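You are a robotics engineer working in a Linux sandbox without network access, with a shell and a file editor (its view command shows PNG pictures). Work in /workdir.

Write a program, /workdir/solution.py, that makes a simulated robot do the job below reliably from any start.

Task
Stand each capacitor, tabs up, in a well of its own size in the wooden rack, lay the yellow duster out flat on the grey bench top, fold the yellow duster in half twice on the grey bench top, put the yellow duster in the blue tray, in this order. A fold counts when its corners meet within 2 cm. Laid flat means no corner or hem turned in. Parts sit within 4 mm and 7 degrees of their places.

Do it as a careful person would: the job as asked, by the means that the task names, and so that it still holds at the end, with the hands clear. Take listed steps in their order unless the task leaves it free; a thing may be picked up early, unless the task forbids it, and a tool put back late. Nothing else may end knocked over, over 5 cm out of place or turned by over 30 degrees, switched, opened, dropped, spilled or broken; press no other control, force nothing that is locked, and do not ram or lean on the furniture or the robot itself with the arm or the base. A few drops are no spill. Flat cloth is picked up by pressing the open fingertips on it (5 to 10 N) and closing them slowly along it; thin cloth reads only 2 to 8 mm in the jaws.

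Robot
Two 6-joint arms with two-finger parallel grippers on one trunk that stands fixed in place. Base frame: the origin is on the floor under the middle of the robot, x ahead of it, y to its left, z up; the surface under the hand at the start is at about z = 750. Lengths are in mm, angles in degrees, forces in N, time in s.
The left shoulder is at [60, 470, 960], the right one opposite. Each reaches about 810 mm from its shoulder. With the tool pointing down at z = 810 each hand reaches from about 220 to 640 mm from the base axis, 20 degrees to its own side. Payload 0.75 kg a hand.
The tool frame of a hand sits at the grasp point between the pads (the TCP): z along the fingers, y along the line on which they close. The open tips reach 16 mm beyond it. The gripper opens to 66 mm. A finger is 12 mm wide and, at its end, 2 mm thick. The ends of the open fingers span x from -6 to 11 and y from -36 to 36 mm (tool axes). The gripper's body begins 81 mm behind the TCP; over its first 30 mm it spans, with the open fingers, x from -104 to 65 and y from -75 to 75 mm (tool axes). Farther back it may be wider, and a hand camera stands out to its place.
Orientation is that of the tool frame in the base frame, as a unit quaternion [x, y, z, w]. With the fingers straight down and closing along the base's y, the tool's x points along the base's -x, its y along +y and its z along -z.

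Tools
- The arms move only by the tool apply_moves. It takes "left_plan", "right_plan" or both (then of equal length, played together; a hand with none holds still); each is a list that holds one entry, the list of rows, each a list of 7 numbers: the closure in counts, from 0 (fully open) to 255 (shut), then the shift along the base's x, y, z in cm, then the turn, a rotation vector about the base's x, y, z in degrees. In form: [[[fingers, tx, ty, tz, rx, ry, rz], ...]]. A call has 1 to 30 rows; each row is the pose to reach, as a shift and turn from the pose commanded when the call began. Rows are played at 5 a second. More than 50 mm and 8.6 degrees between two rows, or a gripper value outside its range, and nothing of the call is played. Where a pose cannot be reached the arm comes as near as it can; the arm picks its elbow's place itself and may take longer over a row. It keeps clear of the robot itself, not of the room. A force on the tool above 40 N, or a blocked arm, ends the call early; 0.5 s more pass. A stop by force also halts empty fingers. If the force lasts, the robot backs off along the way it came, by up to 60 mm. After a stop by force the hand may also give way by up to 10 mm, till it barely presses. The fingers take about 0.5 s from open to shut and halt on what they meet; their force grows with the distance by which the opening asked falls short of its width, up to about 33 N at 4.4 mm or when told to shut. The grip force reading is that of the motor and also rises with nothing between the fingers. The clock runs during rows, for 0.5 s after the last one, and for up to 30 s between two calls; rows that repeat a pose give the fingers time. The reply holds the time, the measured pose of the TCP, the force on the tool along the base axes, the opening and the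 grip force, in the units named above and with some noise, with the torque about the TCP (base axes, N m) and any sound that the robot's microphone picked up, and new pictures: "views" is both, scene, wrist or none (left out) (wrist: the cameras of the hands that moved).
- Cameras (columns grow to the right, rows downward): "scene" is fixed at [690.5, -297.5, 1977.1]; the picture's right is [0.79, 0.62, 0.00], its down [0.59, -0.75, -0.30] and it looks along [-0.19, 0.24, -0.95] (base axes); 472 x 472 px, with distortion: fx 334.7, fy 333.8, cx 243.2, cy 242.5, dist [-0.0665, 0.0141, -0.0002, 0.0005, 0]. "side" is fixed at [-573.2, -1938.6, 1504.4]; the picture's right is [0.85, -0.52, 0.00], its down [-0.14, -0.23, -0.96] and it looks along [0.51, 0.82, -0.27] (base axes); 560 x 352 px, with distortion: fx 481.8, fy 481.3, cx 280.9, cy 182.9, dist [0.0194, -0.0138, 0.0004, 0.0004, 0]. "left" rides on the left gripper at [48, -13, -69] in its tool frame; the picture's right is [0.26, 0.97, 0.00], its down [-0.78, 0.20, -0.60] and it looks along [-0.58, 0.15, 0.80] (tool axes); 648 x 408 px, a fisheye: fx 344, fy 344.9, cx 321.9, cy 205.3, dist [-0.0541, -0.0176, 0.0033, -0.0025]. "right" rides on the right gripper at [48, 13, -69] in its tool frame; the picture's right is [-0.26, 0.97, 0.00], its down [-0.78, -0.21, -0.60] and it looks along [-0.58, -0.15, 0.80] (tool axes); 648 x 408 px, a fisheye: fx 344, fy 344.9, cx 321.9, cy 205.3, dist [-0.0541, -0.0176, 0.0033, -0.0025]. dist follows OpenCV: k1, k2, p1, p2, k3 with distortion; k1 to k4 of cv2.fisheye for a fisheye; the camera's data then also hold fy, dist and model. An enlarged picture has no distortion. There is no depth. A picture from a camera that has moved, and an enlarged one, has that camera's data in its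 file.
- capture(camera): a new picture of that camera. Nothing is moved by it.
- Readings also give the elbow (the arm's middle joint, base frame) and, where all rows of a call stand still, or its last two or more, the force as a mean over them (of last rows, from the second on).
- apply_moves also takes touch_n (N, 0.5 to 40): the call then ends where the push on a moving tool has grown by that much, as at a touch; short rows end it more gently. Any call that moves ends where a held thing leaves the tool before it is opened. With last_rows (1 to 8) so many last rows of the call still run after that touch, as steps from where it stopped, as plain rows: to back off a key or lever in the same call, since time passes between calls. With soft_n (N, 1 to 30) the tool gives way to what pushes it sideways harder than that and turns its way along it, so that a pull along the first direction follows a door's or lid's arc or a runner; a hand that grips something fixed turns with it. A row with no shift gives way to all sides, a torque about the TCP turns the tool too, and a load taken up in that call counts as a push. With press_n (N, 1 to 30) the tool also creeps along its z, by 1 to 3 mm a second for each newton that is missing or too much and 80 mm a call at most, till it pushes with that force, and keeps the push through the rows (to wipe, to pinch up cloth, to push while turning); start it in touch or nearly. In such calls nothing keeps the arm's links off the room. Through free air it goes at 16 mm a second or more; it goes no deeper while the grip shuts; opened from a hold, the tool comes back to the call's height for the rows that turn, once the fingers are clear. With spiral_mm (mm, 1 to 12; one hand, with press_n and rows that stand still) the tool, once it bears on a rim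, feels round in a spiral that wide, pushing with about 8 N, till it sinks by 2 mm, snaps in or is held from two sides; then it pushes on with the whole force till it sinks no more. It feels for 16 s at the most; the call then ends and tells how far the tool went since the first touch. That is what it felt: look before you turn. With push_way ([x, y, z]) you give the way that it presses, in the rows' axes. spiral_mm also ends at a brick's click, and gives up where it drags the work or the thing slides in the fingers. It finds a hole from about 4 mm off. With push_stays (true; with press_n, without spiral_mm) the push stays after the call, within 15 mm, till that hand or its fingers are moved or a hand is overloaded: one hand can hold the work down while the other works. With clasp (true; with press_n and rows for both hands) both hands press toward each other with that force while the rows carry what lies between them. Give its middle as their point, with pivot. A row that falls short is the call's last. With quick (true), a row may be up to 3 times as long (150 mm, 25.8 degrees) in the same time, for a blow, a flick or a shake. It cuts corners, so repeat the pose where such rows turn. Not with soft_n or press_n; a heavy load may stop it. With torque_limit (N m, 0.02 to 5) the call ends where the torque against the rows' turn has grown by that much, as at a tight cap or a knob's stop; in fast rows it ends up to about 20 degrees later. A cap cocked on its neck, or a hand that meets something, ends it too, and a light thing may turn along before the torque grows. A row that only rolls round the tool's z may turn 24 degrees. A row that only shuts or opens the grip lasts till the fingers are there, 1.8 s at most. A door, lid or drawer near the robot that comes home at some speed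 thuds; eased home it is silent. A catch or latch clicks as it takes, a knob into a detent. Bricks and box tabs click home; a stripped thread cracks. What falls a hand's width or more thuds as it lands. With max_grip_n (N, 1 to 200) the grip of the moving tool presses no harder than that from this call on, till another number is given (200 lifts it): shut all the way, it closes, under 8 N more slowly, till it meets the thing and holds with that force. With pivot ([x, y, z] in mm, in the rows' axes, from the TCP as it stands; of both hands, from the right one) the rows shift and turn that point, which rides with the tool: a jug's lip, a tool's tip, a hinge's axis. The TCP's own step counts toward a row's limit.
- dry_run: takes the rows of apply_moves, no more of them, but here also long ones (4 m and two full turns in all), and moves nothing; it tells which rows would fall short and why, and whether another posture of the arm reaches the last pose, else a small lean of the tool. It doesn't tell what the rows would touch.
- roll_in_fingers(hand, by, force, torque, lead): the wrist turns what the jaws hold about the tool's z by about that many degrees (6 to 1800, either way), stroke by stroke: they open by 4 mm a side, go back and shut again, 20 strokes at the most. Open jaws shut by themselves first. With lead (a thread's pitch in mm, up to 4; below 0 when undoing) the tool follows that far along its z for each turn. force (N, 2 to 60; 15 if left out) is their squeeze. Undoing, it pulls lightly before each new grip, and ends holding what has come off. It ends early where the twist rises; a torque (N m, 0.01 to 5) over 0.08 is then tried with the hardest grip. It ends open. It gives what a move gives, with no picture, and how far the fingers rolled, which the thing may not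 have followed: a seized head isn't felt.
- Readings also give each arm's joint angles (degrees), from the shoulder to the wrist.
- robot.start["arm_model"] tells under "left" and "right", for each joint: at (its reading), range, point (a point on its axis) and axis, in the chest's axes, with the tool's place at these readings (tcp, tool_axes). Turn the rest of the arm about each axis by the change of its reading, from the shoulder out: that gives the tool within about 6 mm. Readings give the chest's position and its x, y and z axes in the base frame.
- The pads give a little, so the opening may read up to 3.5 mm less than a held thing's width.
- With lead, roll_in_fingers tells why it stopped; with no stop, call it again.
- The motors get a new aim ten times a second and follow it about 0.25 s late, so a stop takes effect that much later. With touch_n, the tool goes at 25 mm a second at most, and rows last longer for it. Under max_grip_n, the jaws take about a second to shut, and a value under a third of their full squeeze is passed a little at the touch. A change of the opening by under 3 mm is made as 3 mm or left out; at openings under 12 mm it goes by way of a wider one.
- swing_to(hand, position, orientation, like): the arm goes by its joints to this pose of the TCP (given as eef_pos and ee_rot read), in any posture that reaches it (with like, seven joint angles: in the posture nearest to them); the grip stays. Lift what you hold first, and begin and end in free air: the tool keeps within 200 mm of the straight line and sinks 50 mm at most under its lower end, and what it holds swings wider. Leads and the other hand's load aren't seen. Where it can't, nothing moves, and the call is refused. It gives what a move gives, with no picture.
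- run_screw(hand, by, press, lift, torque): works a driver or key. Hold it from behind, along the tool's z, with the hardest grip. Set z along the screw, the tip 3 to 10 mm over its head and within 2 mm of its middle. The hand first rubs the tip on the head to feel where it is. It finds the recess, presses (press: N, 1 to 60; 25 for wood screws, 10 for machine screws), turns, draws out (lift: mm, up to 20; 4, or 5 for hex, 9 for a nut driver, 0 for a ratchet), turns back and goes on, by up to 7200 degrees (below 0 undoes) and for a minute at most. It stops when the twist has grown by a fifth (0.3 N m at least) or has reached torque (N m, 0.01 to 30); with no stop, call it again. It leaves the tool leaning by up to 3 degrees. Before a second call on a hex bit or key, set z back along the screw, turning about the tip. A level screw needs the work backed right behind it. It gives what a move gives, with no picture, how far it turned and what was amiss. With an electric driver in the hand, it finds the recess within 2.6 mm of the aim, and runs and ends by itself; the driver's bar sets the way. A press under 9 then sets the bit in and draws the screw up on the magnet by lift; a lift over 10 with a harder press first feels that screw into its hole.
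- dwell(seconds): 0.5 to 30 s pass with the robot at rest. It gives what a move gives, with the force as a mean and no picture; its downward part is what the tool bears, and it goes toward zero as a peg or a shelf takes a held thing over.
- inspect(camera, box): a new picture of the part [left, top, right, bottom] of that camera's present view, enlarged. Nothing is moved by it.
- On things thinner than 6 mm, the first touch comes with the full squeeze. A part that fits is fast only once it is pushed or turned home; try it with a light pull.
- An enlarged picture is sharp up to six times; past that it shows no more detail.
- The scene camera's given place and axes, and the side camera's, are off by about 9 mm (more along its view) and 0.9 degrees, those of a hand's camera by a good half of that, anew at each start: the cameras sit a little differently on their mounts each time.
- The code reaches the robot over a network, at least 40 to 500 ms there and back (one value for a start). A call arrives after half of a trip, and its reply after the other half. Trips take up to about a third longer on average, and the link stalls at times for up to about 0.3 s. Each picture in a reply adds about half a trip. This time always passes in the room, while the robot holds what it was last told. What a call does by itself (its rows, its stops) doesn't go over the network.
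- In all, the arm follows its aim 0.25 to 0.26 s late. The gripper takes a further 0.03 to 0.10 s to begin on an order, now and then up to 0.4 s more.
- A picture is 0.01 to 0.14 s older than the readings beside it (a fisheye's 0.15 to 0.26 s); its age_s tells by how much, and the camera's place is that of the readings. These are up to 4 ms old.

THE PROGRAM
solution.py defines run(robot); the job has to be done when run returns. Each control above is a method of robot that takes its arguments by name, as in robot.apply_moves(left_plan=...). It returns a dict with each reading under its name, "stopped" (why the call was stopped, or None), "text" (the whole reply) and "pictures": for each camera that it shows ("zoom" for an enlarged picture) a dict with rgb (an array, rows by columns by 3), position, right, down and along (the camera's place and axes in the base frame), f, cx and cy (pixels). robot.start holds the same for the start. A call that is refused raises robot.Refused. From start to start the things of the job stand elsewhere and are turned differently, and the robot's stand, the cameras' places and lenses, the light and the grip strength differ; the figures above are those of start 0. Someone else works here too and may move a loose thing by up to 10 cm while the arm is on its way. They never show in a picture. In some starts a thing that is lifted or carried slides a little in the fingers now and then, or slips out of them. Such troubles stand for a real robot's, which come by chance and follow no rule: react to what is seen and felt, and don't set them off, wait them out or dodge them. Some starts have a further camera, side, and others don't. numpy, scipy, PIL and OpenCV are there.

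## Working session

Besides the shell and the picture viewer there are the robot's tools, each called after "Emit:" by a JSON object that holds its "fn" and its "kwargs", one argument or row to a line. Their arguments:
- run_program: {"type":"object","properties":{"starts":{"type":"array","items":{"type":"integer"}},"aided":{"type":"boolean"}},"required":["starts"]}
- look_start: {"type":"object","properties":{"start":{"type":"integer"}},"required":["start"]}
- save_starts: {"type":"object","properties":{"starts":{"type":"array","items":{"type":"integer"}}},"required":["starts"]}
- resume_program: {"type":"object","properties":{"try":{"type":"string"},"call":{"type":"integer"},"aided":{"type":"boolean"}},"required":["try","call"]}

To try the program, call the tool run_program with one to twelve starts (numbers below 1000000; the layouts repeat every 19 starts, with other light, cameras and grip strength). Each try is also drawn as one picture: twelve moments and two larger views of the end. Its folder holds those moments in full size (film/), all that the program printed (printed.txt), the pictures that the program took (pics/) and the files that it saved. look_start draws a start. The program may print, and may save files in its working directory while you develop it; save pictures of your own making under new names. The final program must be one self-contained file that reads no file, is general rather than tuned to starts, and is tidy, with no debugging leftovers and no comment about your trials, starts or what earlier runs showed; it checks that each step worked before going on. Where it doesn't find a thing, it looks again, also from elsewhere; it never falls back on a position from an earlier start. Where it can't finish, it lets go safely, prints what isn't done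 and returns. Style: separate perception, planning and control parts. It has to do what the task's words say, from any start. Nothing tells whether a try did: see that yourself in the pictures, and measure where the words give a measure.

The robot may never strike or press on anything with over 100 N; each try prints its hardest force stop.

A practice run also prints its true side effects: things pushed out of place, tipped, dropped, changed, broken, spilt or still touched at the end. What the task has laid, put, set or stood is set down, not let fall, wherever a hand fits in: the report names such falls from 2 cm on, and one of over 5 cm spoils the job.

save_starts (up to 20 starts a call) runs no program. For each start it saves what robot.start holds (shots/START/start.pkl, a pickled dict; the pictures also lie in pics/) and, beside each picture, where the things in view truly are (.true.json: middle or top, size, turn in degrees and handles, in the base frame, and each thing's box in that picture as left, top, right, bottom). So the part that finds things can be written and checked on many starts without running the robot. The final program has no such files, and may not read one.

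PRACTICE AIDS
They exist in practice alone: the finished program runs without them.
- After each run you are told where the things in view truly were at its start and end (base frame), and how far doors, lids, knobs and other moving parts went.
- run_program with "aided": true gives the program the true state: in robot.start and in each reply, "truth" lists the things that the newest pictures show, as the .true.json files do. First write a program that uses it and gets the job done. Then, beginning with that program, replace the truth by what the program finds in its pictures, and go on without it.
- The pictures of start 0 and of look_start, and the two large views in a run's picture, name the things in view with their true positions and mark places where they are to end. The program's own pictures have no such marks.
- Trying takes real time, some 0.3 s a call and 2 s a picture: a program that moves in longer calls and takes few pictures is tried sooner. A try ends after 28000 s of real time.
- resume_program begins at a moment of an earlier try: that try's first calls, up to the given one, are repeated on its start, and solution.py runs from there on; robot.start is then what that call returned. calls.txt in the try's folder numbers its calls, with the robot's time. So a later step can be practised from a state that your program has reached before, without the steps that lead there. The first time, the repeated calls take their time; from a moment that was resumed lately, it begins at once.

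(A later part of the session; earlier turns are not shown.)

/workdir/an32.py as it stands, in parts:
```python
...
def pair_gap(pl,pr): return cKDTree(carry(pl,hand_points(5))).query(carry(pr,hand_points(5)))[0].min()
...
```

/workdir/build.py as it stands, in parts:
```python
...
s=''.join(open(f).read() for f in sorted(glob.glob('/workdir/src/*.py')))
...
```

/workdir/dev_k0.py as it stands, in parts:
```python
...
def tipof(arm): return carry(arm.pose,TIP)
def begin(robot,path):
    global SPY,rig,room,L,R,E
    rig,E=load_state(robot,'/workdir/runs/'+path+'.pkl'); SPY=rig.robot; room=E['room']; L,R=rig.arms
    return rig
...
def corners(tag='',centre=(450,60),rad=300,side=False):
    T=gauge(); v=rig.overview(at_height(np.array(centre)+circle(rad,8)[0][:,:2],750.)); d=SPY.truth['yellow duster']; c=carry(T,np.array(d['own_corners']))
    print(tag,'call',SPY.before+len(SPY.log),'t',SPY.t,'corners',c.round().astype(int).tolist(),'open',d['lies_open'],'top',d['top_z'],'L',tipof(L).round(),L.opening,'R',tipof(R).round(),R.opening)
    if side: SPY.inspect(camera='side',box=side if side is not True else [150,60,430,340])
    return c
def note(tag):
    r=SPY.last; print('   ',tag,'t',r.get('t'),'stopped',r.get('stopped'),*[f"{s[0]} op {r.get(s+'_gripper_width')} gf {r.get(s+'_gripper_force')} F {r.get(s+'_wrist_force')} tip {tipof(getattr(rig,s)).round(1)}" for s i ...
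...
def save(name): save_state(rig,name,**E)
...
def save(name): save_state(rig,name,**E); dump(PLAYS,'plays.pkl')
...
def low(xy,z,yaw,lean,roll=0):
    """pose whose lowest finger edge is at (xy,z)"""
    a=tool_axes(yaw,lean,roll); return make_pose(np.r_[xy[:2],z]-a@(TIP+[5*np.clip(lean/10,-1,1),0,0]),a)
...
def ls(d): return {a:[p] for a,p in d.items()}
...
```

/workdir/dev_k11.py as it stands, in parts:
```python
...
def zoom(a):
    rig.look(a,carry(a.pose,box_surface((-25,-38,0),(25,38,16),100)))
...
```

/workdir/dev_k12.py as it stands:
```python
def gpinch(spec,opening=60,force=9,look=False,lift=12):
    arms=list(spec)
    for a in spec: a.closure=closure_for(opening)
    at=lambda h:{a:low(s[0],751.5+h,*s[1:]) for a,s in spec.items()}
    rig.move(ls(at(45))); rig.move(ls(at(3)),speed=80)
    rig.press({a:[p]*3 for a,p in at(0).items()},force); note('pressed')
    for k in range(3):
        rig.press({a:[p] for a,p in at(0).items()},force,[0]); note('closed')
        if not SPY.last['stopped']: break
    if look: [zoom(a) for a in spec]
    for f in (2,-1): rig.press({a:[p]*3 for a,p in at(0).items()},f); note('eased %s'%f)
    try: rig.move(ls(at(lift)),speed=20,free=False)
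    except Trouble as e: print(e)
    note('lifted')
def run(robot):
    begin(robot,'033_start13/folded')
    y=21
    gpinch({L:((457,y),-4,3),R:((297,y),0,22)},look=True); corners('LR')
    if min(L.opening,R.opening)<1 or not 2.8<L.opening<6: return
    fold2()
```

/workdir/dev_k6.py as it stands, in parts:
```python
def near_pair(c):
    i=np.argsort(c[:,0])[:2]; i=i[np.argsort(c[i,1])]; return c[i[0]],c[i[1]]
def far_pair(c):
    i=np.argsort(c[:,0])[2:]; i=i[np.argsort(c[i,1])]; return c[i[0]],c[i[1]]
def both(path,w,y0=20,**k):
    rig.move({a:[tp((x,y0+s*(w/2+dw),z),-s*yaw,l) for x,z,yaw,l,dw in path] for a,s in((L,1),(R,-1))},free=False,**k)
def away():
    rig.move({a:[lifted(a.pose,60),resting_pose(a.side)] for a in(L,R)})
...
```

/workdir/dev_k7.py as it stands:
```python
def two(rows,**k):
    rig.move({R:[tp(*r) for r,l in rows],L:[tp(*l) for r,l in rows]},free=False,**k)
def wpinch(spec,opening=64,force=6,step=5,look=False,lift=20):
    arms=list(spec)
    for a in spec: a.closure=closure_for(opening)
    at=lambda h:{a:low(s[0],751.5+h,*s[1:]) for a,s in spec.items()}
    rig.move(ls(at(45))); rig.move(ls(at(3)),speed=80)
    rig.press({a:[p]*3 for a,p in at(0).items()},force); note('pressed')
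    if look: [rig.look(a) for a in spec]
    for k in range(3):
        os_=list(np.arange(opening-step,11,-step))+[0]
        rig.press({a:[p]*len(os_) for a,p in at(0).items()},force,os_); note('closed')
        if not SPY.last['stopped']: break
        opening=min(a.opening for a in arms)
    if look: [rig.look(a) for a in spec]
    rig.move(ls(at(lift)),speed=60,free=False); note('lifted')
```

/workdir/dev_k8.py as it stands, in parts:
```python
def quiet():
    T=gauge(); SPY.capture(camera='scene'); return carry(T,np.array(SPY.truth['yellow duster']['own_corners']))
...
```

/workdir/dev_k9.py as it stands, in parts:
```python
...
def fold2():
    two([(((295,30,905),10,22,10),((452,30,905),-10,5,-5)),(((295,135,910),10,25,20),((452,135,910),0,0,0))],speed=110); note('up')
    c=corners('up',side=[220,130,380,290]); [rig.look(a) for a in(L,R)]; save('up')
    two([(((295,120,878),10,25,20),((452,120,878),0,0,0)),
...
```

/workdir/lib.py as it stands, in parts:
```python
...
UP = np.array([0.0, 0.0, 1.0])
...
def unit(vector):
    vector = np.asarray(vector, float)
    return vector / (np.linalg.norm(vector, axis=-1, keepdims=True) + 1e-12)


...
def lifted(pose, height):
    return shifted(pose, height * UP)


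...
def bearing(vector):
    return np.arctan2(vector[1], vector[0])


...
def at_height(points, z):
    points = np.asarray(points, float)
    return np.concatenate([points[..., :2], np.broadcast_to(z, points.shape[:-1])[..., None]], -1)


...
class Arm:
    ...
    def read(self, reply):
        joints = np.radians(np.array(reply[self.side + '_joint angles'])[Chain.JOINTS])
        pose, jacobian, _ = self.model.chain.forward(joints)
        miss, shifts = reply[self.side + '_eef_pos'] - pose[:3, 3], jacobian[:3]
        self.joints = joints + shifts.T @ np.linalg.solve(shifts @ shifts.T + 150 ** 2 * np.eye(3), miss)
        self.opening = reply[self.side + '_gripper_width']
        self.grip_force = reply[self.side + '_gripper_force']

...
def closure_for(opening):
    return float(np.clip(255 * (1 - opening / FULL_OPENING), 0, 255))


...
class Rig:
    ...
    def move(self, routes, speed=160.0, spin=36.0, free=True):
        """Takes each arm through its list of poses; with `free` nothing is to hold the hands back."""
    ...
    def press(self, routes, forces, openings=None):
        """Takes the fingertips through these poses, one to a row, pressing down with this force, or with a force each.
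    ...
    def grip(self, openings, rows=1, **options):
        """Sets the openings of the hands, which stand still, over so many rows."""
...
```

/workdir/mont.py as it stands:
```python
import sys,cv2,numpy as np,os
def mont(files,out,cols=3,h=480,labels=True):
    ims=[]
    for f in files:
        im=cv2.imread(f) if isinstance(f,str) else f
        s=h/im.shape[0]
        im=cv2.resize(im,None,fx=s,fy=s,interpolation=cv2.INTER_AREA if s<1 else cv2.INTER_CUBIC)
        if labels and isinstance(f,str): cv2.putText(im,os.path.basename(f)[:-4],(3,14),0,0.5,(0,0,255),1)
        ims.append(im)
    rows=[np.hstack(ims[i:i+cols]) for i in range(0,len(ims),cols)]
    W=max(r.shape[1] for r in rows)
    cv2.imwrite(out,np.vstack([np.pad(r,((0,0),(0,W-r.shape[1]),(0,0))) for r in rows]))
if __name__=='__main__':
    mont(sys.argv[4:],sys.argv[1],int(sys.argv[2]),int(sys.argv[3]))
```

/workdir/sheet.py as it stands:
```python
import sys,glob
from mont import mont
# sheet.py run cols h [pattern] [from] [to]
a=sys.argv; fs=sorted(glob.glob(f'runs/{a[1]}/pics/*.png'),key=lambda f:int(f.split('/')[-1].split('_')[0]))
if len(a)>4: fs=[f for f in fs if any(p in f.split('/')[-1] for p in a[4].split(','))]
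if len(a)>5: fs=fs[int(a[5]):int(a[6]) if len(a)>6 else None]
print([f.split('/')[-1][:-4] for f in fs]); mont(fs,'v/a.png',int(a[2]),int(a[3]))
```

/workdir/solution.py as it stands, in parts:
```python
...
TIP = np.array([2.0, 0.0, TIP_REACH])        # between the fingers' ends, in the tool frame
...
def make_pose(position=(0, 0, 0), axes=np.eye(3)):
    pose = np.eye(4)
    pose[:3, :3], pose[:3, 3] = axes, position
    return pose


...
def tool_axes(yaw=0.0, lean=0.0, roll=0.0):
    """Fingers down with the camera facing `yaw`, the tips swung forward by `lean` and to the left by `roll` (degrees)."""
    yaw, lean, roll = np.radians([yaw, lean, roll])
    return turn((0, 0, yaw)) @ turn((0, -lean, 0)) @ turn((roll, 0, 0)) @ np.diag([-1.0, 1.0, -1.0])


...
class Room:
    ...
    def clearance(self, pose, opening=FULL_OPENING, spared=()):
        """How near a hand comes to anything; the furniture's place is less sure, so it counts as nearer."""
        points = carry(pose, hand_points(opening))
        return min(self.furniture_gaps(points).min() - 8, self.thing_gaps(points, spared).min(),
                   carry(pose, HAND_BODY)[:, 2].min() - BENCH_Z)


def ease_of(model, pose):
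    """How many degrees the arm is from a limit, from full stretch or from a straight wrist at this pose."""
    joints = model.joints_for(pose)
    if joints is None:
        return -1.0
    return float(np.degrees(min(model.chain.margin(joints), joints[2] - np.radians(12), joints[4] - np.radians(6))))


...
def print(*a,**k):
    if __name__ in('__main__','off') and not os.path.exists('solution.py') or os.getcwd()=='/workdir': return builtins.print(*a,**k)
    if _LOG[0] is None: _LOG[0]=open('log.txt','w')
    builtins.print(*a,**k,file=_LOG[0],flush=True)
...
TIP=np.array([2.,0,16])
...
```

View /workdir/v/a.png

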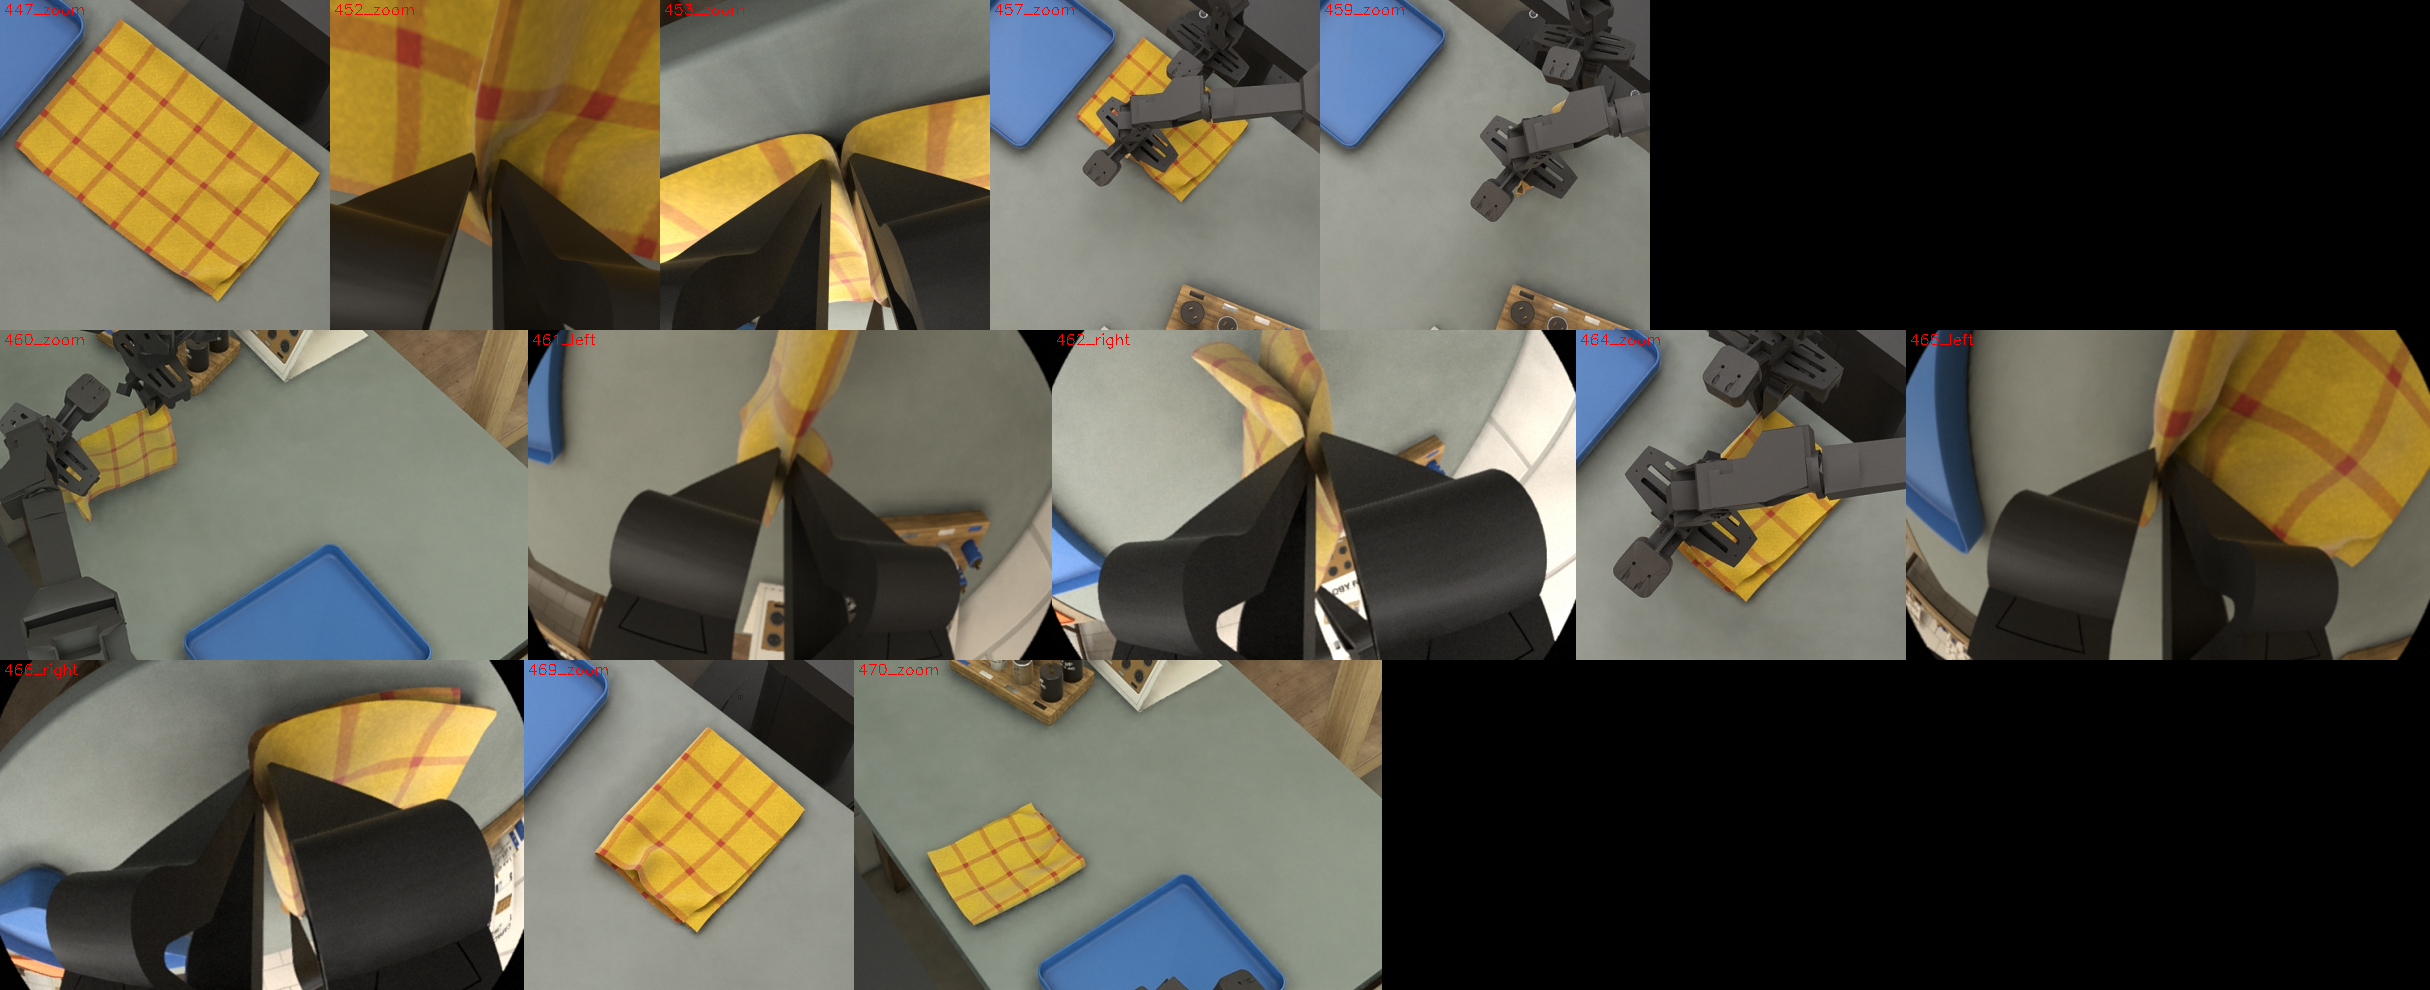

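```bash
cd /workdir; tail -22 runs/023_start13/solution.py; cut -c1-200 runs/023_start13/log.txt; cat an32.py | head -30; cat > an34.py <<'EOF'
from an32 import *
def tp(p,yaw=0,lean=0,roll=0):
    a=tool_axes(yaw,lean,roll); return make_pose(np.asarray(p,float)-a@TIP,a)
for x,z,yaw,lean,roll in ((280,752,0,22,0),(280,752,8,22,0),(280,752,15,22,0),(280,752,15,15,0),(245,1140,15,45,0),(245,1140,15,65,0),(245,1140,15,80,0),(262,1140,20,80,0),(455,940,15,60,0),(455,940,20,70,0),(595,800,15,42,0),(595,800,20,45,0),(640,752,15,35,0),(640,752,20,35,0),(640,752,25,33,0),(640,752,15,40,0)):
    for w in (176,):
        pl,pr=tp((x,20+w/2,z),-yaw,lean,-roll),tp((x,20-w/2,z),yaw,lean,roll)
        print((x,z,yaw,lean),w,'ease',round(ease_of(L.model,pl)),round(ease_of(R.model,pr)),'clear',round(room.clearance(pl,44)),round(room.clearance(pr,44)),'gap',pair_gap(pl,pr))
EOF
python3 an34.py
```

```text
    i=np.argsort(c[:,0])[:2]; i=i[np.argsort(c[i,1])]; return c[i[0]],c[i[1]]
def bis_pinch(c,opening=32,d=8,**k):
    r,l=near_pair(c); e=unit(at_height(l-r,0)); n=np.cross(e,UP); yaw=np.degrees(bearing(n))
    kpinch({R:(r+unit(n+e)*(d+opening),-unit(n+e),yaw+135,9),L:(l+unit(n-e)*(d+opening),-unit(n-e),yaw-135,9)},opening=opening,**k)
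    return np.linalg.norm((r+unit(n+e)*(d+opening))-(l+unit(n-e)*(d+opening)))
def both(path,w,**k):
    rig.move({a:[tp((x,20+s*(w/2+dw),z),-s*yaw,l) for x,z,yaw,l,dw in path] for a,s in((L,1),(R,-1))},free=False,**k)
def away():
    rig.move({a:[lifted(a.pose,60),resting_pose(a.side)] for a in(L,R)})
def run(robot):
    begin(robot,'022_start13/hang')
    both([(450,1150,15,55,0),(245,1140,15,45,0)],204); note('hang')
    both([(262,1112,15,45,0),(305,1075,15,45,0),(455,940,15,42,0),(595,800,15,37,0),(630,764,15,35,0),(640,758,15,35,0)],204,speed=130); note('down')
    c=corners('down'); rig.grip({L:42,R:42},rows=1); away()
    c=corners('flat',side=True); save('flat')
    w=bis_pinch(c,look=True); print('w',w)
    both([(310,850,115,25,3),(330,1000,90,45,8),(245,1135,90,45,8)],w); note('hang')
    c=corners('hang',side=True); [rig.look(a) for a in(L,R)]; save('hang')
    both([(258,1100,90,45,8),(300,1062,90,45,8),(445,930,75,40,8),(578,800,55,34,6),(612,766,45,32,2),(622,758,45,32,0)],w,speed=130); note('down')
    c=corners('down'); [rig.look(a) for a in(L,R)]; save('down')
    rig.grip({L:32,R:32},rows=1); [rig.look(a) for a in(L,R)]; away()
    c=corners('flat',side=True); save('flat2')
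    hang t 581.5 stopped None l op 2.7 gf 5.2 F [0.5, -0.3, -2.9] tip [  246.    121.1  1137.8] r op 2.4 gf 5.1 F [-0.7, 3.3, 1.4] tip [ 242.9  -81.3 1136.7]
    down t 587.2 stopped None l op 2.7 gf 5.5 F [8.5, -6.8, -1.5] tip [ 640.7  121.2  761.5] r op 2.4 gf 5.7 F [1.1, 2.1, 0.8] tip [638.6 -80.4 759.7]
down call 363 t 587.2 corners [[643, -80, 756], [638, 134, 751], [268, 170, 751], [268, -124, 759]] open 0.94 top 773.0 L [ 641.  121.  761.] 2.7 R [639. -80. 760.] 2.4
flat call 366 t 593.9 corners [[656, -109, 751], [645, 153, 751], [268, 170, 751], [268, -124, 759]] open 0.96 top 769.0 L [  259.   501.  1024.] 41.6 R [ 278. -441. 1000.] 42.4
STATE flat call 367 t 593.9 real 35
    pressed t 602.8 stopped None l op 31.6 gf 0.0 F [1.3, 0.4, 8.7] tip [ 281.1  151.3  752.7] r op 32.4 gf 0.1 F [2.7, 3.5, 10.9] tip [ 281.8 -105.4  751.7]
    closed t 605.6 stopped None l op 0.0 gf 25.9 F [-9.0, 8.2, 13.0] tip [ 290.   142.3  752.8] r op 2.2 gf 33.0 F [-8.0, -11.9, 12.2] tip [290.7 -96.1 751.5]
    lifted t 607.9 stopped None l op 0.0 gf 25.5 F [0.6, -1.2, -2.0] tip [ 293.5  137.5  767.8] r op 2.2 gf 33.2 F [-2.3, -2.4, -0.9] tip [292.8 -92.6 768. ]
w 237.56619501310328
    hang t 612.0 stopped None l op 0.0 gf 26.0 F [4.1, -3.5, 3.1] tip [  246.1   145.8  1134.4] r op 2.2 gf 33.2 F [-0.3, -2.0, -3.9] tip [ 245.2 -108.8 1132. ]
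hang call 378 t 612.0 corners [[197, -138, 769], [312, 45, 751], [257, -112, 916], [241, -108, 1121]] open 0.2 top 1152.0 L [  246.   146.  1134.] 0.0 R [ 245. -109. 1132.] 2.2
STATE hang call 381 t 612.0 real 92
    down t 618.6 stopped None l op 0.0 gf 25.8 F [-7.9, 4.1, -0.8] tip [ 623.   138.9  759.5] r op 2.2 gf 33.1 F [-12.8, -7.9, -0.1] tip [621.5 -99.2 758.6]
down call 383 t 618.6 corners [[286, -183, 766], [324, 47, 751], [428, -110, 758], [614, -95, 755]] open 0.49 top 799.0 L [ 623.  139.  760.] 0.0 R [622. -99. 759.] 2.2
STATE down call 385 t 618.6 real 121
flat call 390 t 626.1 corners [[286, -183, 766], [324, 47, 751], [428, -110, 757], [632, -110, 773]] open 0.5 top 799.0 L [  258.   500.  1023.] 32.1 R [ 279. -440. 1005.] 32.1
STATE flat2 call 391 t 626.1 real 138
from off import *
exec(open('dev_k0.py').read()); 
rig,E=load_state(None,'runs/022_start13/hang.pkl'); L,R=rig.arms; room=E['room']
from scipy.spatial import cKDTree
def pair_gap(pl,pr): return cKDTree(carry(pl,hand_points(5))).query(carry(pr,hand_points(5)))[0].min()
def chk(path,w):
    for x,z,yaw,l,dw in path:
        ps=[tp((x,20+s*(w/2+dw),z),-s*yaw,l) for s in(1,-1)]
        print((x,z,yaw,l),[round(ease_of(a.model,p)) for a,p in zip((L,R),ps)],[round(room.clearance(p)) for p in ps],round(pair_gap(*ps)), np.degrees(R.model.joints_for(ps[1])).round() if R.model.joints_for(ps[1]) is not None else None)
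if __name__=='__main__':
    chk([(450,1150,15,55,0),(245,1140,15,45,0),(630,764,15,35,0),(640,758,15,35,0)],204)
    chk([(300,755,135,0,0),(310,850,115,25,3),(330,1000,90,45,8),(245,1135,90,45,8),(258,1100,90,45,8),(300,1062,90,45,8),(445,930,75,40,8),(578,800,55,34,6),(612,766,45,32,2),(622,758,45,32,0)],224)
(280, 752, 0, 22) 176 ease 30 34 clear -5 -5 gap 24.0
(280, 752, 8, 22) 176 ease 26 30 clear -9 -9 gap 26.594692427396637
(280, 752, 15, 22) 176 ease 22 26 clear -10 -10 gap 31.253646698670735
(280, 752, 15, 15) 176 ease 26 30 clear -2 -2 gap 25.897242101306517
(245, 1140, 15, 45) 176 ease 47 46 clear 300 300 gap 48.21259540085239
(245, 1140, 15, 65) 176 ease 51 52 clear 270 270 gap 60.58505628861991
(245, 1140, 15, 80) 176 ease 49 50 clear 247 247 gap 67.44436125358754
(262, 1140, 20, 80) 176 ease 58 59 clear 247 247 gap 83.73267007551878
(455, 940, 15, 60) 176 ease 29 30 clear 168 139 gap 57.795360027913176
(455, 940, 20, 70) 176 ease 33 32 clear 148 123 gap 78.03897482279643
(595, 800, 15, 42) 176 ease 19 19 clear 59 32 gap 46.117631628164304
(595, 800, 20, 45) 176 ease 12 16 clear 54 25 gap 58.31857695593132
(640, 752, 15, 35) 176 ease 8 0 clear 22 14 gap 41.05899489779847
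(640, 752, 20, 35) 176 ease 8 2 clear 22 7 gap 48.86534885836252
(640, 752, 25, 33) 176 ease 8 1 clear 26 2 gap 55.220620865600324
(640, 752, 15, 40) 176 ease 10 4 clear 14 12 gap 44.69483654755774
```

```bash
cd /workdir; cat > dev_k17.py <<'EOF'
def show(tag,**k):
    c=corners(tag,**k); print('    spread',round(max(np.linalg.norm(a-b) for a in c for b in c))); return c
def spinch2(spec,opening=44,force=7,rows=5,lift=12):
    """spec: arm->(start xy,end xy,yaw,lean)"""
    for a in spec: a.closure=closure_for(opening)
    at=lambda h,t:{a:low(np.asarray(s[0])[:2]*(1-t)+t*np.asarray(s[1])[:2],751.5+h,*s[2:]) for a,s in spec.items()}
    rig.move(ls(at(45,0))); rig.move(ls(at(3,0)),speed=80)
    rig.press({a:[p]*3 for a,p in at(0,0).items()},force); note('pressed')
    ts=list(np.linspace(0,1,rows+1)[1:])+[1,1]; os_=[opening]+list(np.linspace(opening,12,rows+1)[1:])+[0]
    rig.press({a:[at(0,t)[a] for t in ts] for a in spec},force,os_); note('closed')
    if SPY.last['stopped']: rig.press(ls(at(0,1)),force,[0]); note('closed')
    for f in (2,-1): rig.press({a:[p]*3 for a,p in at(0,1).items()},f)
    rig.move(ls(at(lift,1)),speed=40,free=False); note('lifted')
def unpinch(spec,opening=44,force=4,rows=5,extra=0.5):
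    at=lambda h,t:{a:low(np.asarray(s[0])[:2]*(1-t)+t*np.asarray(s[1])[:2],751.5+h,*s[2:]) for a,s in spec.items()}
    rig.move(ls(at(3,0)),speed=60,free=False)
    rig.press({a:[p]*3 for a,p in at(0,0).items()},force); note('pressed')
    ts=list(np.linspace(0,1+extra,rows+2)[1:])+[1+extra]*2; os_=list(np.linspace(8,opening,rows+1)[1:])+[opening]*3
    rig.press({a:[at(0,t)[a] for t in ts] for a in spec},force,os_); note('opened'); [zoom(a) for a in spec]
    rig.press({a:[a.pose]*2 for a in spec},0)
    rig.move({a:[lifted(a.pose,40)] for a in spec},free=False)
def fold1(c):
    r0,l0=near_pair(c); r1,l1=far_pair(c)
    mr,ml=(r0+r1)/2,(l0+l1)/2; e=unit(at_height(ml-mr,0)); n=np.cross(e,UP); yaw=np.degrees(bearing(e))
    a,b=mr+13*e+3*n,ml-13*e+3*n
    gpinch({R:(a,yaw,12),L:(b,yaw-180,12)},opening=50,force=7)
    w=np.linalg.norm(tipof(L)-tipof(R)); print('w',w)
    both([(490,945,90,25,3)],w,y0=25,speed=110); corners('up')
    both([(470,918,90,25,3),(430,885,90,25,3),(335,800,90,20,3),(303,768,90,15,2),(295,762,90,15,2)],w,y0=25,speed=110); note('down')
    rig.grip({L:30,R:30},rows=1); away()
    return corners('folded',centre=(380,30),rad=190)
def run(robot):
    begin(robot,'023_start13/flat')
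    c=quiet(); r,l=near_pair(c); e=unit(at_height(l-r,0)); n=np.cross(e,UP); yaw=np.degrees(bearing(n))
    side,op,depth=12,44,12
    spinch2({R:(r+e*(side+op/2)+n*depth,r+e*(side+op)+n*depth,yaw+3,14),L:(l-e*(side+op/2)+n*depth,l-e*(side+op)+n*depth,yaw-3,14)},op)
    [zoom(a) for a in (L,R)]
    w=np.linalg.norm(tipof(L)-tipof(R)); print('w',w); y0=22
    both([(310,850,8,35,2),(330,1000,12,60,3),(240,1140,15,72,3)],w,y0=y0); note('hang'); corners('hang',side=True); save('hang')
    both([(257,1112,15,72,3),(300,1075,15,72,3),(450,940,15,62,3),(590,800,16,42,3),(625,766,17,37,2),(634,760,17,37,2)],w,y0=y0,speed=130); note('down')
    corners('down'); [zoom(a) for a in (L,R)]; save('down')
    unpinch({a:((631,y0+s*w/2),(631,y0+s*(w+op)/2),-s*17,37) for a,s in((L,1),(R,-1))},op)
    away(); c=corners('flat',side=True); save('flat')
    c=fold1(c); save('folded')
    y=c[:,1].mean(); x=c[:,0].min()
    gpinch({L:((min(x-14,457),y),-4,3),R:((297,y),0,22)}); corners('LR')
    if min(L.opening,R.opening)<1: return
    fold2(); show('end',centre=(380,30),rad=150)
EOF
python3 build.py dev_k0.py dev_k6.py dev_k7.py dev_k8.py dev_k9.py dev_k11.py dev_k12.py dev_k17.py
```

```text
(no output)
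```

Emit:
{"fn": "resume_program", "kwargs": {
  "try": "runs/023_start13",
  "call": 367,
  "aided": true
}}

```text
start 13: the program crashed; ended at 677 s after 45 calls; force stops 0; side effects: none; picture: runs/050_start13/film.png
truly, at the start (base frame, mm): wooden capacitor rack middle [621.0, 366.0, 764.0], turned -72.0 degrees; blue capacitor middle [427.0, 353.0, 782.0], turned -123.0 degrees; blue capacitor middle [353.0, 551.0, 782.0], turned -109.0 degrees; white capacitor middle [352.0, 221.0, 785.0], turned -55.0 degrees; white capacitor middle [349.0, 462.0, 785.0], turned -62.0 degrees; silver capacitor middle [417.0, 456.0, 789.0], turned -81.0 degrees; silver capacitor middle [478.0, 445.0, 789.0], turned -80.0 degrees; black capacitor middle [476.0, 505.0, 793.0], turned -93.0 degrees; black capacitor middle [310.0, 282.0, 793.0], turned -96.0 degrees; yellow duster middle [431.0, 66.0, 768.0], its own corners [[517.0, 90.0, 751.0], [569.0, 37.0, 763.0], [298.0, 75.0, 752.0], [399.0, 164.0, 751.0]], 26% lying open; grey bench top top [600.0, 115.0, 750.0], turned 90.0 degrees; duster tray top [450.0, -250.0, 754.0], turned -90.0 degrees; blue tray middle [450.0, -250.0, 765.0], turned -90.0 degrees
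truly, at the end (base frame, mm): wooden capacitor rack middle [622.0, 366.0, 764.0], turned -72.0 degrees; blue capacitor middle [630.0, 461.0, 790.0], turned -113.0 degrees; blue capacitor middle [575.0, 443.0, 790.0], turned -139.0 degrees; white capacitor middle [592.0, 392.0, 793.0], turned -25.0 degrees; white capacitor middle [647.0, 409.0, 793.0], turned -52.0 degrees; silver capacitor middle [608.0, 337.0, 797.0], turned -89.0 degrees; silver capacitor middle [664.0, 354.0, 797.0], turned -111.0 degrees; black capacitor middle [682.0, 296.0, 801.0], turned -73.0 degrees; black capacitor middle [627.0, 278.0, 801.0], turned -117.0 degrees; yellow duster middle [380.0, 30.0, 752.0], its own corners [[428.0, -114.0, 751.0], [394.0, 143.0, 751.0], [507.0, 176.0, 753.0], [505.0, -115.0, 751.0]], 58% lying open; grey bench top top [600.0, 115.0, 750.0], turned 90.0 degrees; duster tray top [450.0, -250.0, 754.0], turned -90.0 degrees; blue tray middle [450.0, -250.0, 765.0], turned -90.0 degrees
Traceback (most recent call last):
  File "solution.py", line 2181, in run
    gpinch({L:((min(x-14,457),y),-4,3),R:((297,y),0,22)}); corners('LR')
    ~~~~~~^^^^^^^^^^^^^^^^^^^^^^^^^^^^^^^^^^^^^^^^^^^^^^^
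  File "solution.py", line 2120, in gpinch
    rig.press({a:[p]*3 for a,p in at(0).items()},force); note('pressed')
    ~~~~~~~~~^^^^^^^^^^^^^^^^^^^^^^^^^^^^^^^^^^^^^^^^^^
  File "solution.py", line 1494, in press
    self.know_command(arm)
    ~~~~~~~~~~~~~~~~~^^^^^
  File "solution.py", line 1437, in know_command
    self._swing(arm, arm.joints)
    ~~~~~~~~~~~^^^^^^^^^^^^^^^^^
  File "solution.py", line 1428, in _swing
    reply = self._call('swing_to', hand=arm.side, position=command[:3, 3].tolist(),
  File "solution.py", line 1420, in _call
    reply = getattr(self.robot, control)(**arguments)
  File "solution.py", line 1844, in g
    t=time.time(); r=f(**kw); s.note(r); s.last=r
                     ~^^^^^^
Refused: it found no way there; nothing moved
```

```bash
cd /workdir; cut -c1-200 runs/050_start13/log.txt | sed 's/ gf [0-9.]* F \[[^]]*\]//g'; python3 sheet.py 050_start13 6 330 zoom 1
```

```text
    pressed t 602.5 stopped None l op 43.7 tip [ 281.8  135.7  753.3] r op 42.4 tip [281.2 -90.2 751.9]
    closed t 609.6 stopped None l op 3.2 tip [ 282.4  118.6  753.2] r op 2.4 tip [282.1 -71.7 752. ]
    lifted t 613.9 stopped None l op 3.0 tip [ 284.9  113.3  765.8] r op 2.4 tip [284.3 -66.4 766.2]
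w 179.6677207799029
    hang t 618.3 stopped None l op 3.0 tip [  239.6   113.   1138.8] r op 2.4 tip [ 238.7  -71.2 1137.8]
hang call 379 t 618.3 corners [[261, -83, 772], [286, 168, 826], [250, 122, 1115], [244, -78, 1113]] open 0.11 top 1161.0 L [  240.   113.  1139.] 3.0 R [ 239.  -71. 1138.] 2.4
STATE hang call 380 t 618.3 real 50
    down t 624.4 stopped None l op 3.0 tip [ 634.1  111.5  761.3] r op 2.4 tip [631.1 -67.4 758.7]
down call 382 t 624.4 corners [[284, -84, 759], [338, 192, 772], [626, 134, 752], [616, -87, 751]] open 0.85 top 780.0 L [ 634.  112.  761.] 3.0 R [631. -67. 759.] 2.4
STATE down call 384 t 624.4 real 75
    pressed t 627.9 stopped None l op 3.0 tip [ 635.1  111.4  757.3] r op 2.4 tip [632.1 -66.5 755.6]
    opened t 630.2 stopped None l op 42.9 tip [ 626.9  125.3  757.6] r op 43.5 tip [625.9 -82.1 755.6]
flat call 393 t 638.9 corners [[294, -88, 759], [339, 189, 773], [624, 157, 753], [613, -117, 753]] open 0.89 top 773.0 L [  258.   501.  1022.] 44.0 R [ 279. -439. 1006.] 44.6
STATE flat call 394 t 638.9 real 106
    pressed t 646.9 stopped None l op 50.0 tip [ 482.3  155.8  753.3] r op 50.5 tip [457.6 -87.7 752. ]
    closed t 652.5 stopped None l op 1.9 tip [ 483.7  155.5  753.4] r op 3.8 tip [456.6 -87.8 752. ]
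    eased 2 t 653.8 stopped None l op 1.9 tip [ 483.7  155.3  753.5] r op 3.0 tip [457.2 -87.1 752.4]
    eased -1 t 655.1 stopped None l op 1.9 tip [ 487.8  151.2  758. ] r op 3.0 tip [459.8 -84.1 756.5]
    lifted t 657.0 stopped None l op 1.9 tip [ 482.2  155.2  765.8] r op 3.0 tip [459.8 -83.9 766.9]
w 240.1660578912407
up call 403 t 660.2 corners [[493, -120, 800], [464, 163, 812], [515, 170, 751], [538, -96, 776]] open 0.12 top 962.0 L [ 491.  145.  947.] 1.9 R [491. -99. 945.] 3.0
    down t 664.4 stopped None l op 1.9 tip [ 295.4  145.8  762.4] r op 3.0 tip [296.1 -94.7 760.9]
folded call 407 t 669.8 corners [[430, -118, 751], [396, 139, 751], [509, 172, 753], [507, -119, 751]] open 0.58 top 769.0 L [  260.   498.  1026.] 30.0 R [ 280. -439. 1004.] 30.0
STATE folded call 407 t 669.8 real 172
['432_zoom', '433_zoom', '435_zoom', '436_zoom', '438_zoom', '439_zoom', '440_zoom', '445_zoom', '446_zoom', '450_zoom', '451_zoom', '461_zoom', '465_zoom']
```

View /workdir/v/a.png

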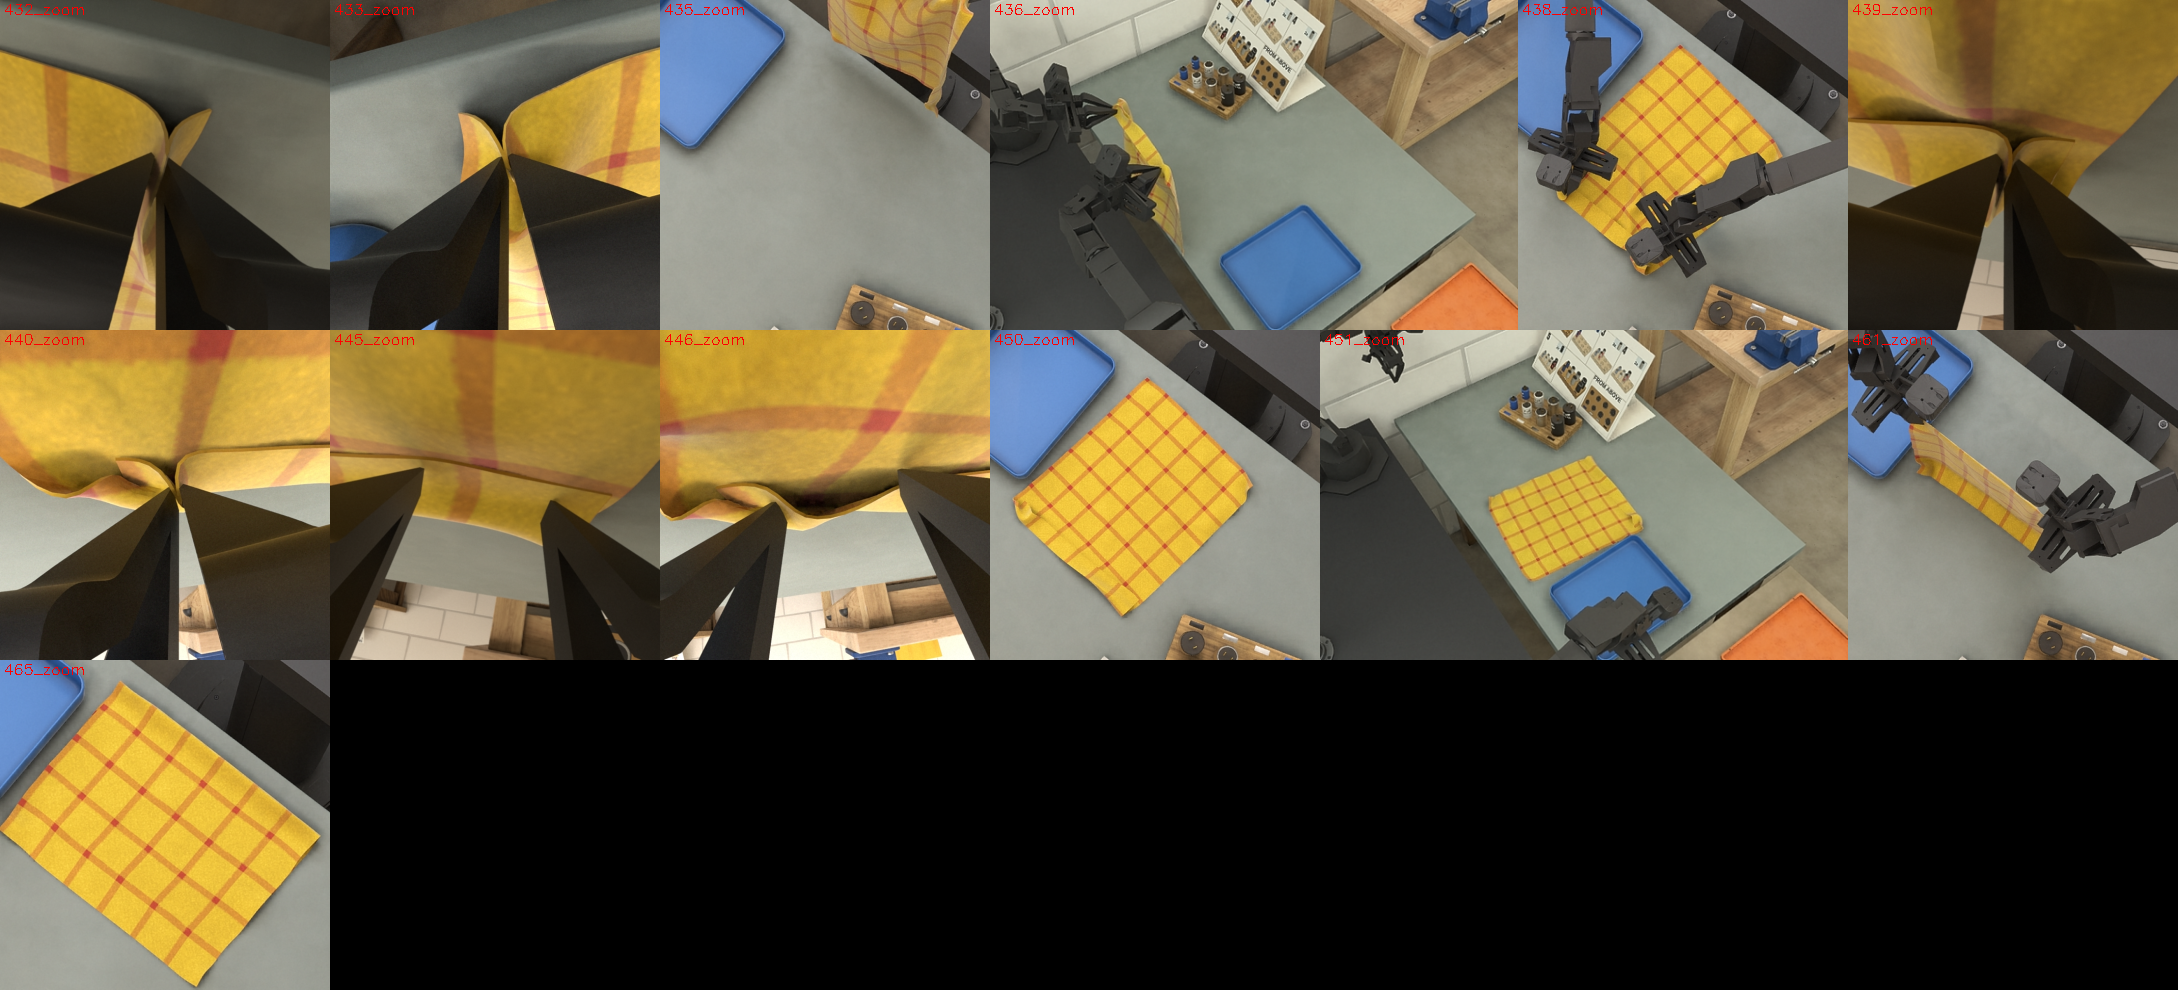

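```bash
cd /workdir; python3 - <<'EOF'
s=open('dev_k17.py').read()
s=s[:s.index('def run(robot)')]+'''
def stretch(pl,pr,amount,force=2,opening=40,drag=0):
    d=unit(np.array(pl[0],float)-pr[0])*amount/2; g=np.array([drag,0.])
    at=lambda h,s=0:{L:low(np.array(pl[0])+s*(d+g),751.5+h,*pl[1:]),R:low(np.array(pr[0])+s*(g-d),751.5+h,*pr[1:])}
    L.closure=R.closure=closure_for(opening); rig.move(ls(at(40))); rig.move(ls(at(3)),speed=80); rig.press({a:[p]*3 for a,p in at(0).items()},force); p0=[tipof(a) for a in(L,R)]
    rig.press({a:[at(0,s)[a] for s in list(np.linspace(0,1,7)[1:])+[1,1]] for a in(L,R)},force); note('stretched'); print('   moved',[(tipof(a)-p).round(1) for a,p in zip((L,R),p0)])
    rig.move({a:[lifted(a.pose,40)] for a in(L,R)},free=False)
def run(robot):
    begin(robot,'023_start13/flat')
    stretch(((625,135),-25,28),((628,-92),30,28),45,drag=-15)
    c=quiet(); r,l=far_pair(c); print(c.round()); e=unit(at_height(l-r,0)); n=np.cross(e,UP); yaw=np.degrees(bearing(n))
    side,op,depth=10,44,13
    spinch2({R:(r+e*(side+op/2)-n*depth,r+e*(side+op)-n*depth,12,35),L:(l-e*(side+op/2)-n*depth,l-e*(side+op)-n*depth,-12,35)},op)
    [zoom(a) for a in (L,R)]
    w=np.linalg.norm(tipof(L)-tipof(R)); print('w',w); y0=22
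    both([(560,880,12,45,2),(420,1060,12,60,3),(262,1150,12,70,3)],w,y0=y0); note('hang'); corners('hang',side=True); save('hang')
    both([(275,1118,12,70,3),(312,1080,12,70,3),(455,945,12,60,3),(590,805,12,42,3),(625,768,12,36,2),(634,760,12,35,2)],w,y0=y0,speed=130); note('down')
    corners('down'); [zoom(a) for a in (L,R)]; save('down')
    unpinch({a:((631,y0+s*w/2),(635,y0+s*(w+op)/2),-s*12,35) for a,s in((L,1),(R,-1))},op)
    away(); c=corners('flat',side=True); save('flat')
    c=fold1(c); save('folded')
    y=c[:,1].mean(); x=c[:,0].min()
    gpinch({L:((min(x-14,457),y),-4,3),R:((297,y),0,22)}); corners('LR')
    if min(L.opening,R.opening)<1: return
    fold2(); show('end',centre=(380,30),rad=150)
'''
open('dev_k17.py','w').write(s)
EOF
python3 build.py dev_k0.py dev_k6.py dev_k7.py dev_k8.py dev_k9.py dev_k11.py dev_k12.py dev_k17.py
```

```text
(no output)
```

Emit:
{"fn": "resume_program", "kwargs": {
  "try": "runs/023_start13",
  "call": 367,
  "aided": true
}}

```text
start 13: the program crashed; ended at 612 s after 9 calls; force stops 0; side effects: duster is still touched; picture: runs/051_start13/film.png
truly, at the start (base frame, mm): wooden capacitor rack middle [621.0, 366.0, 764.0], turned -72.0 degrees; blue capacitor middle [427.0, 353.0, 782.0], turned -123.0 degrees; blue capacitor middle [353.0, 551.0, 782.0], turned -109.0 degrees; white capacitor middle [352.0, 221.0, 785.0], turned -55.0 degrees; white capacitor middle [349.0, 462.0, 785.0], turned -62.0 degrees; silver capacitor middle [417.0, 456.0, 789.0], turned -81.0 degrees; silver capacitor middle [478.0, 445.0, 789.0], turned -80.0 degrees; black capacitor middle [476.0, 505.0, 793.0], turned -93.0 degrees; black capacitor middle [310.0, 282.0, 793.0], turned -96.0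 degrees; yellow duster middle [431.0, 66.0, 768.0], its own corners [[517.0, 90.0, 751.0], [569.0, 37.0, 763.0], [298.0, 75.0, 752.0], [399.0, 164.0, 751.0]], 26% lying open; grey bench top top [600.0, 115.0, 750.0], turned 90.0 degrees; duster tray top [450.0, -250.0, 754.0], turned -90.0 degrees; blue tray middle [450.0, -250.0, 765.0], turned -90.0 degrees
truly, at the end (base frame, mm): wooden capacitor rack middle [622.0, 366.0, 764.0], turned -72.0 degrees; blue capacitor middle [630.0, 461.0, 790.0], turned -113.0 degrees; blue capacitor middle [575.0, 443.0, 790.0], turned -139.0 degrees; white capacitor middle [592.0, 392.0, 793.0], turned -25.0 degrees; white capacitor middle [647.0, 409.0, 793.0], turned -52.0 degrees; silver capacitor middle [608.0, 337.0, 797.0], turned -89.0 degrees; silver capacitor middle [664.0, 354.0, 797.0], turned -111.0 degrees; black capacitor middle [682.0, 296.0, 801.0], turned -73.0 degrees; black capacitor middle [627.0, 278.0, 801.0], turned -117.0 degrees; yellow duster middle [457.0, 26.0, 752.0], its own corners [[647.0, -120.0, 750.0], [639.0, 162.0, 750.0], [265.0, 174.0, 751.0], [266.0, -120.0, 759.0]], 96% lying open; grey bench top top [600.0, 115.0, 750.0], turned 90.0 degrees; duster tray top [450.0, -250.0, 754.0], turned -90.0 degrees; blue tray middle [450.0, -250.0, 765.0], turned -90.0 degrees; leaflet middle [834.0, 385.0, 883.0], turned -90.0 degrees
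Traceback (most recent call last):
  File "solution.py", line 2179, in run
    spinch2({R:(r+e*(side+op/2)-n*depth,r+e*(side+op)-n*depth,12,35),L:(l-e*(side+op/2)-n*depth,l-e*(side+op)-n*depth,-12,35)},op)
    ~~~~~~~^^^^^^^^^^^^^^^^^^^^^^^^^^^^^^^^^^^^^^^^^^^^^^^^^^^^^^^^^^^^^^^^^^^^^^^^^^^^^^^^^^^^^^^^^^^^^^^^^^^^^^^^^^^^^^^^^^^^^^^
  File "solution.py", line 2145, in spinch2
    rig.press({a:[at(0,t)[a] for t in ts] for a in spec},force,os_); note('closed')
    ~~~~~~~~~^^^^^^^^^^^^^^^^^^^^^^^^^^^^^^^^^^^^^^^^^^^^^^^^^^^^^^
  File "solution.py", line 1495, in press
    commands = [[arm.model.chain.pose(arm.pressing_aim(joints, force)) for joints in arm.joints_along(routes[arm])]
                                                                                     ~~~~~~~~~~~~~~~~^^^^^^^^^^^^^
  File "solution.py", line 1348, in joints_along
    raise Trouble(f'the {self.side} arm does not reach {np.round(pose[:3, 3])}')
<run_path>.Trouble: the right arm does not reach [632. -71. 769.]
```

```bash
cd /workdir; cut -c1-200 runs/051_start13/log.txt | sed 's/ gf [0-9.]* F \[[^]]*\]//g'; python3 sheet.py 051_start13 6 300 zoom 1 13
```

```text
    stretched t 604.8 stopped None l op 39.2 tip [ 611.8  146.4  754.9] r op 39.4 tip [ 615.  -104.3  753.8]
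   moved [array([-16.2,  13.7,  -0.6]), array([-15.2, -14.3,  -0.2])]
[[ 650. -124.  751.]
 [ 643.  159.  751.]
 [ 267.  170.  751.]
 [ 268. -124.  759.]]
    pressed t 612.2 stopped None l op 43.7 tip [ 632.2  125.8  756.4] r op 44.3 tip [638.  -90.2 754.6]
[]Traceback (most recent call last):
  File "/workdir/sheet.py", line 7, in <module>
    print([f.split('/')[-1][:-4] for f in fs]); mont(fs,'v/a.png',int(a[2]),int(a[3]))
                                                ~~~~^^^^^^^^^^^^^^^^^^^^^^^^^^^^^^^^^^
  File "/workdir/mont.py", line 11, in mont
    W=max(r.shape[1] for r in rows)
ValueError: max() iterable argument is empty
```

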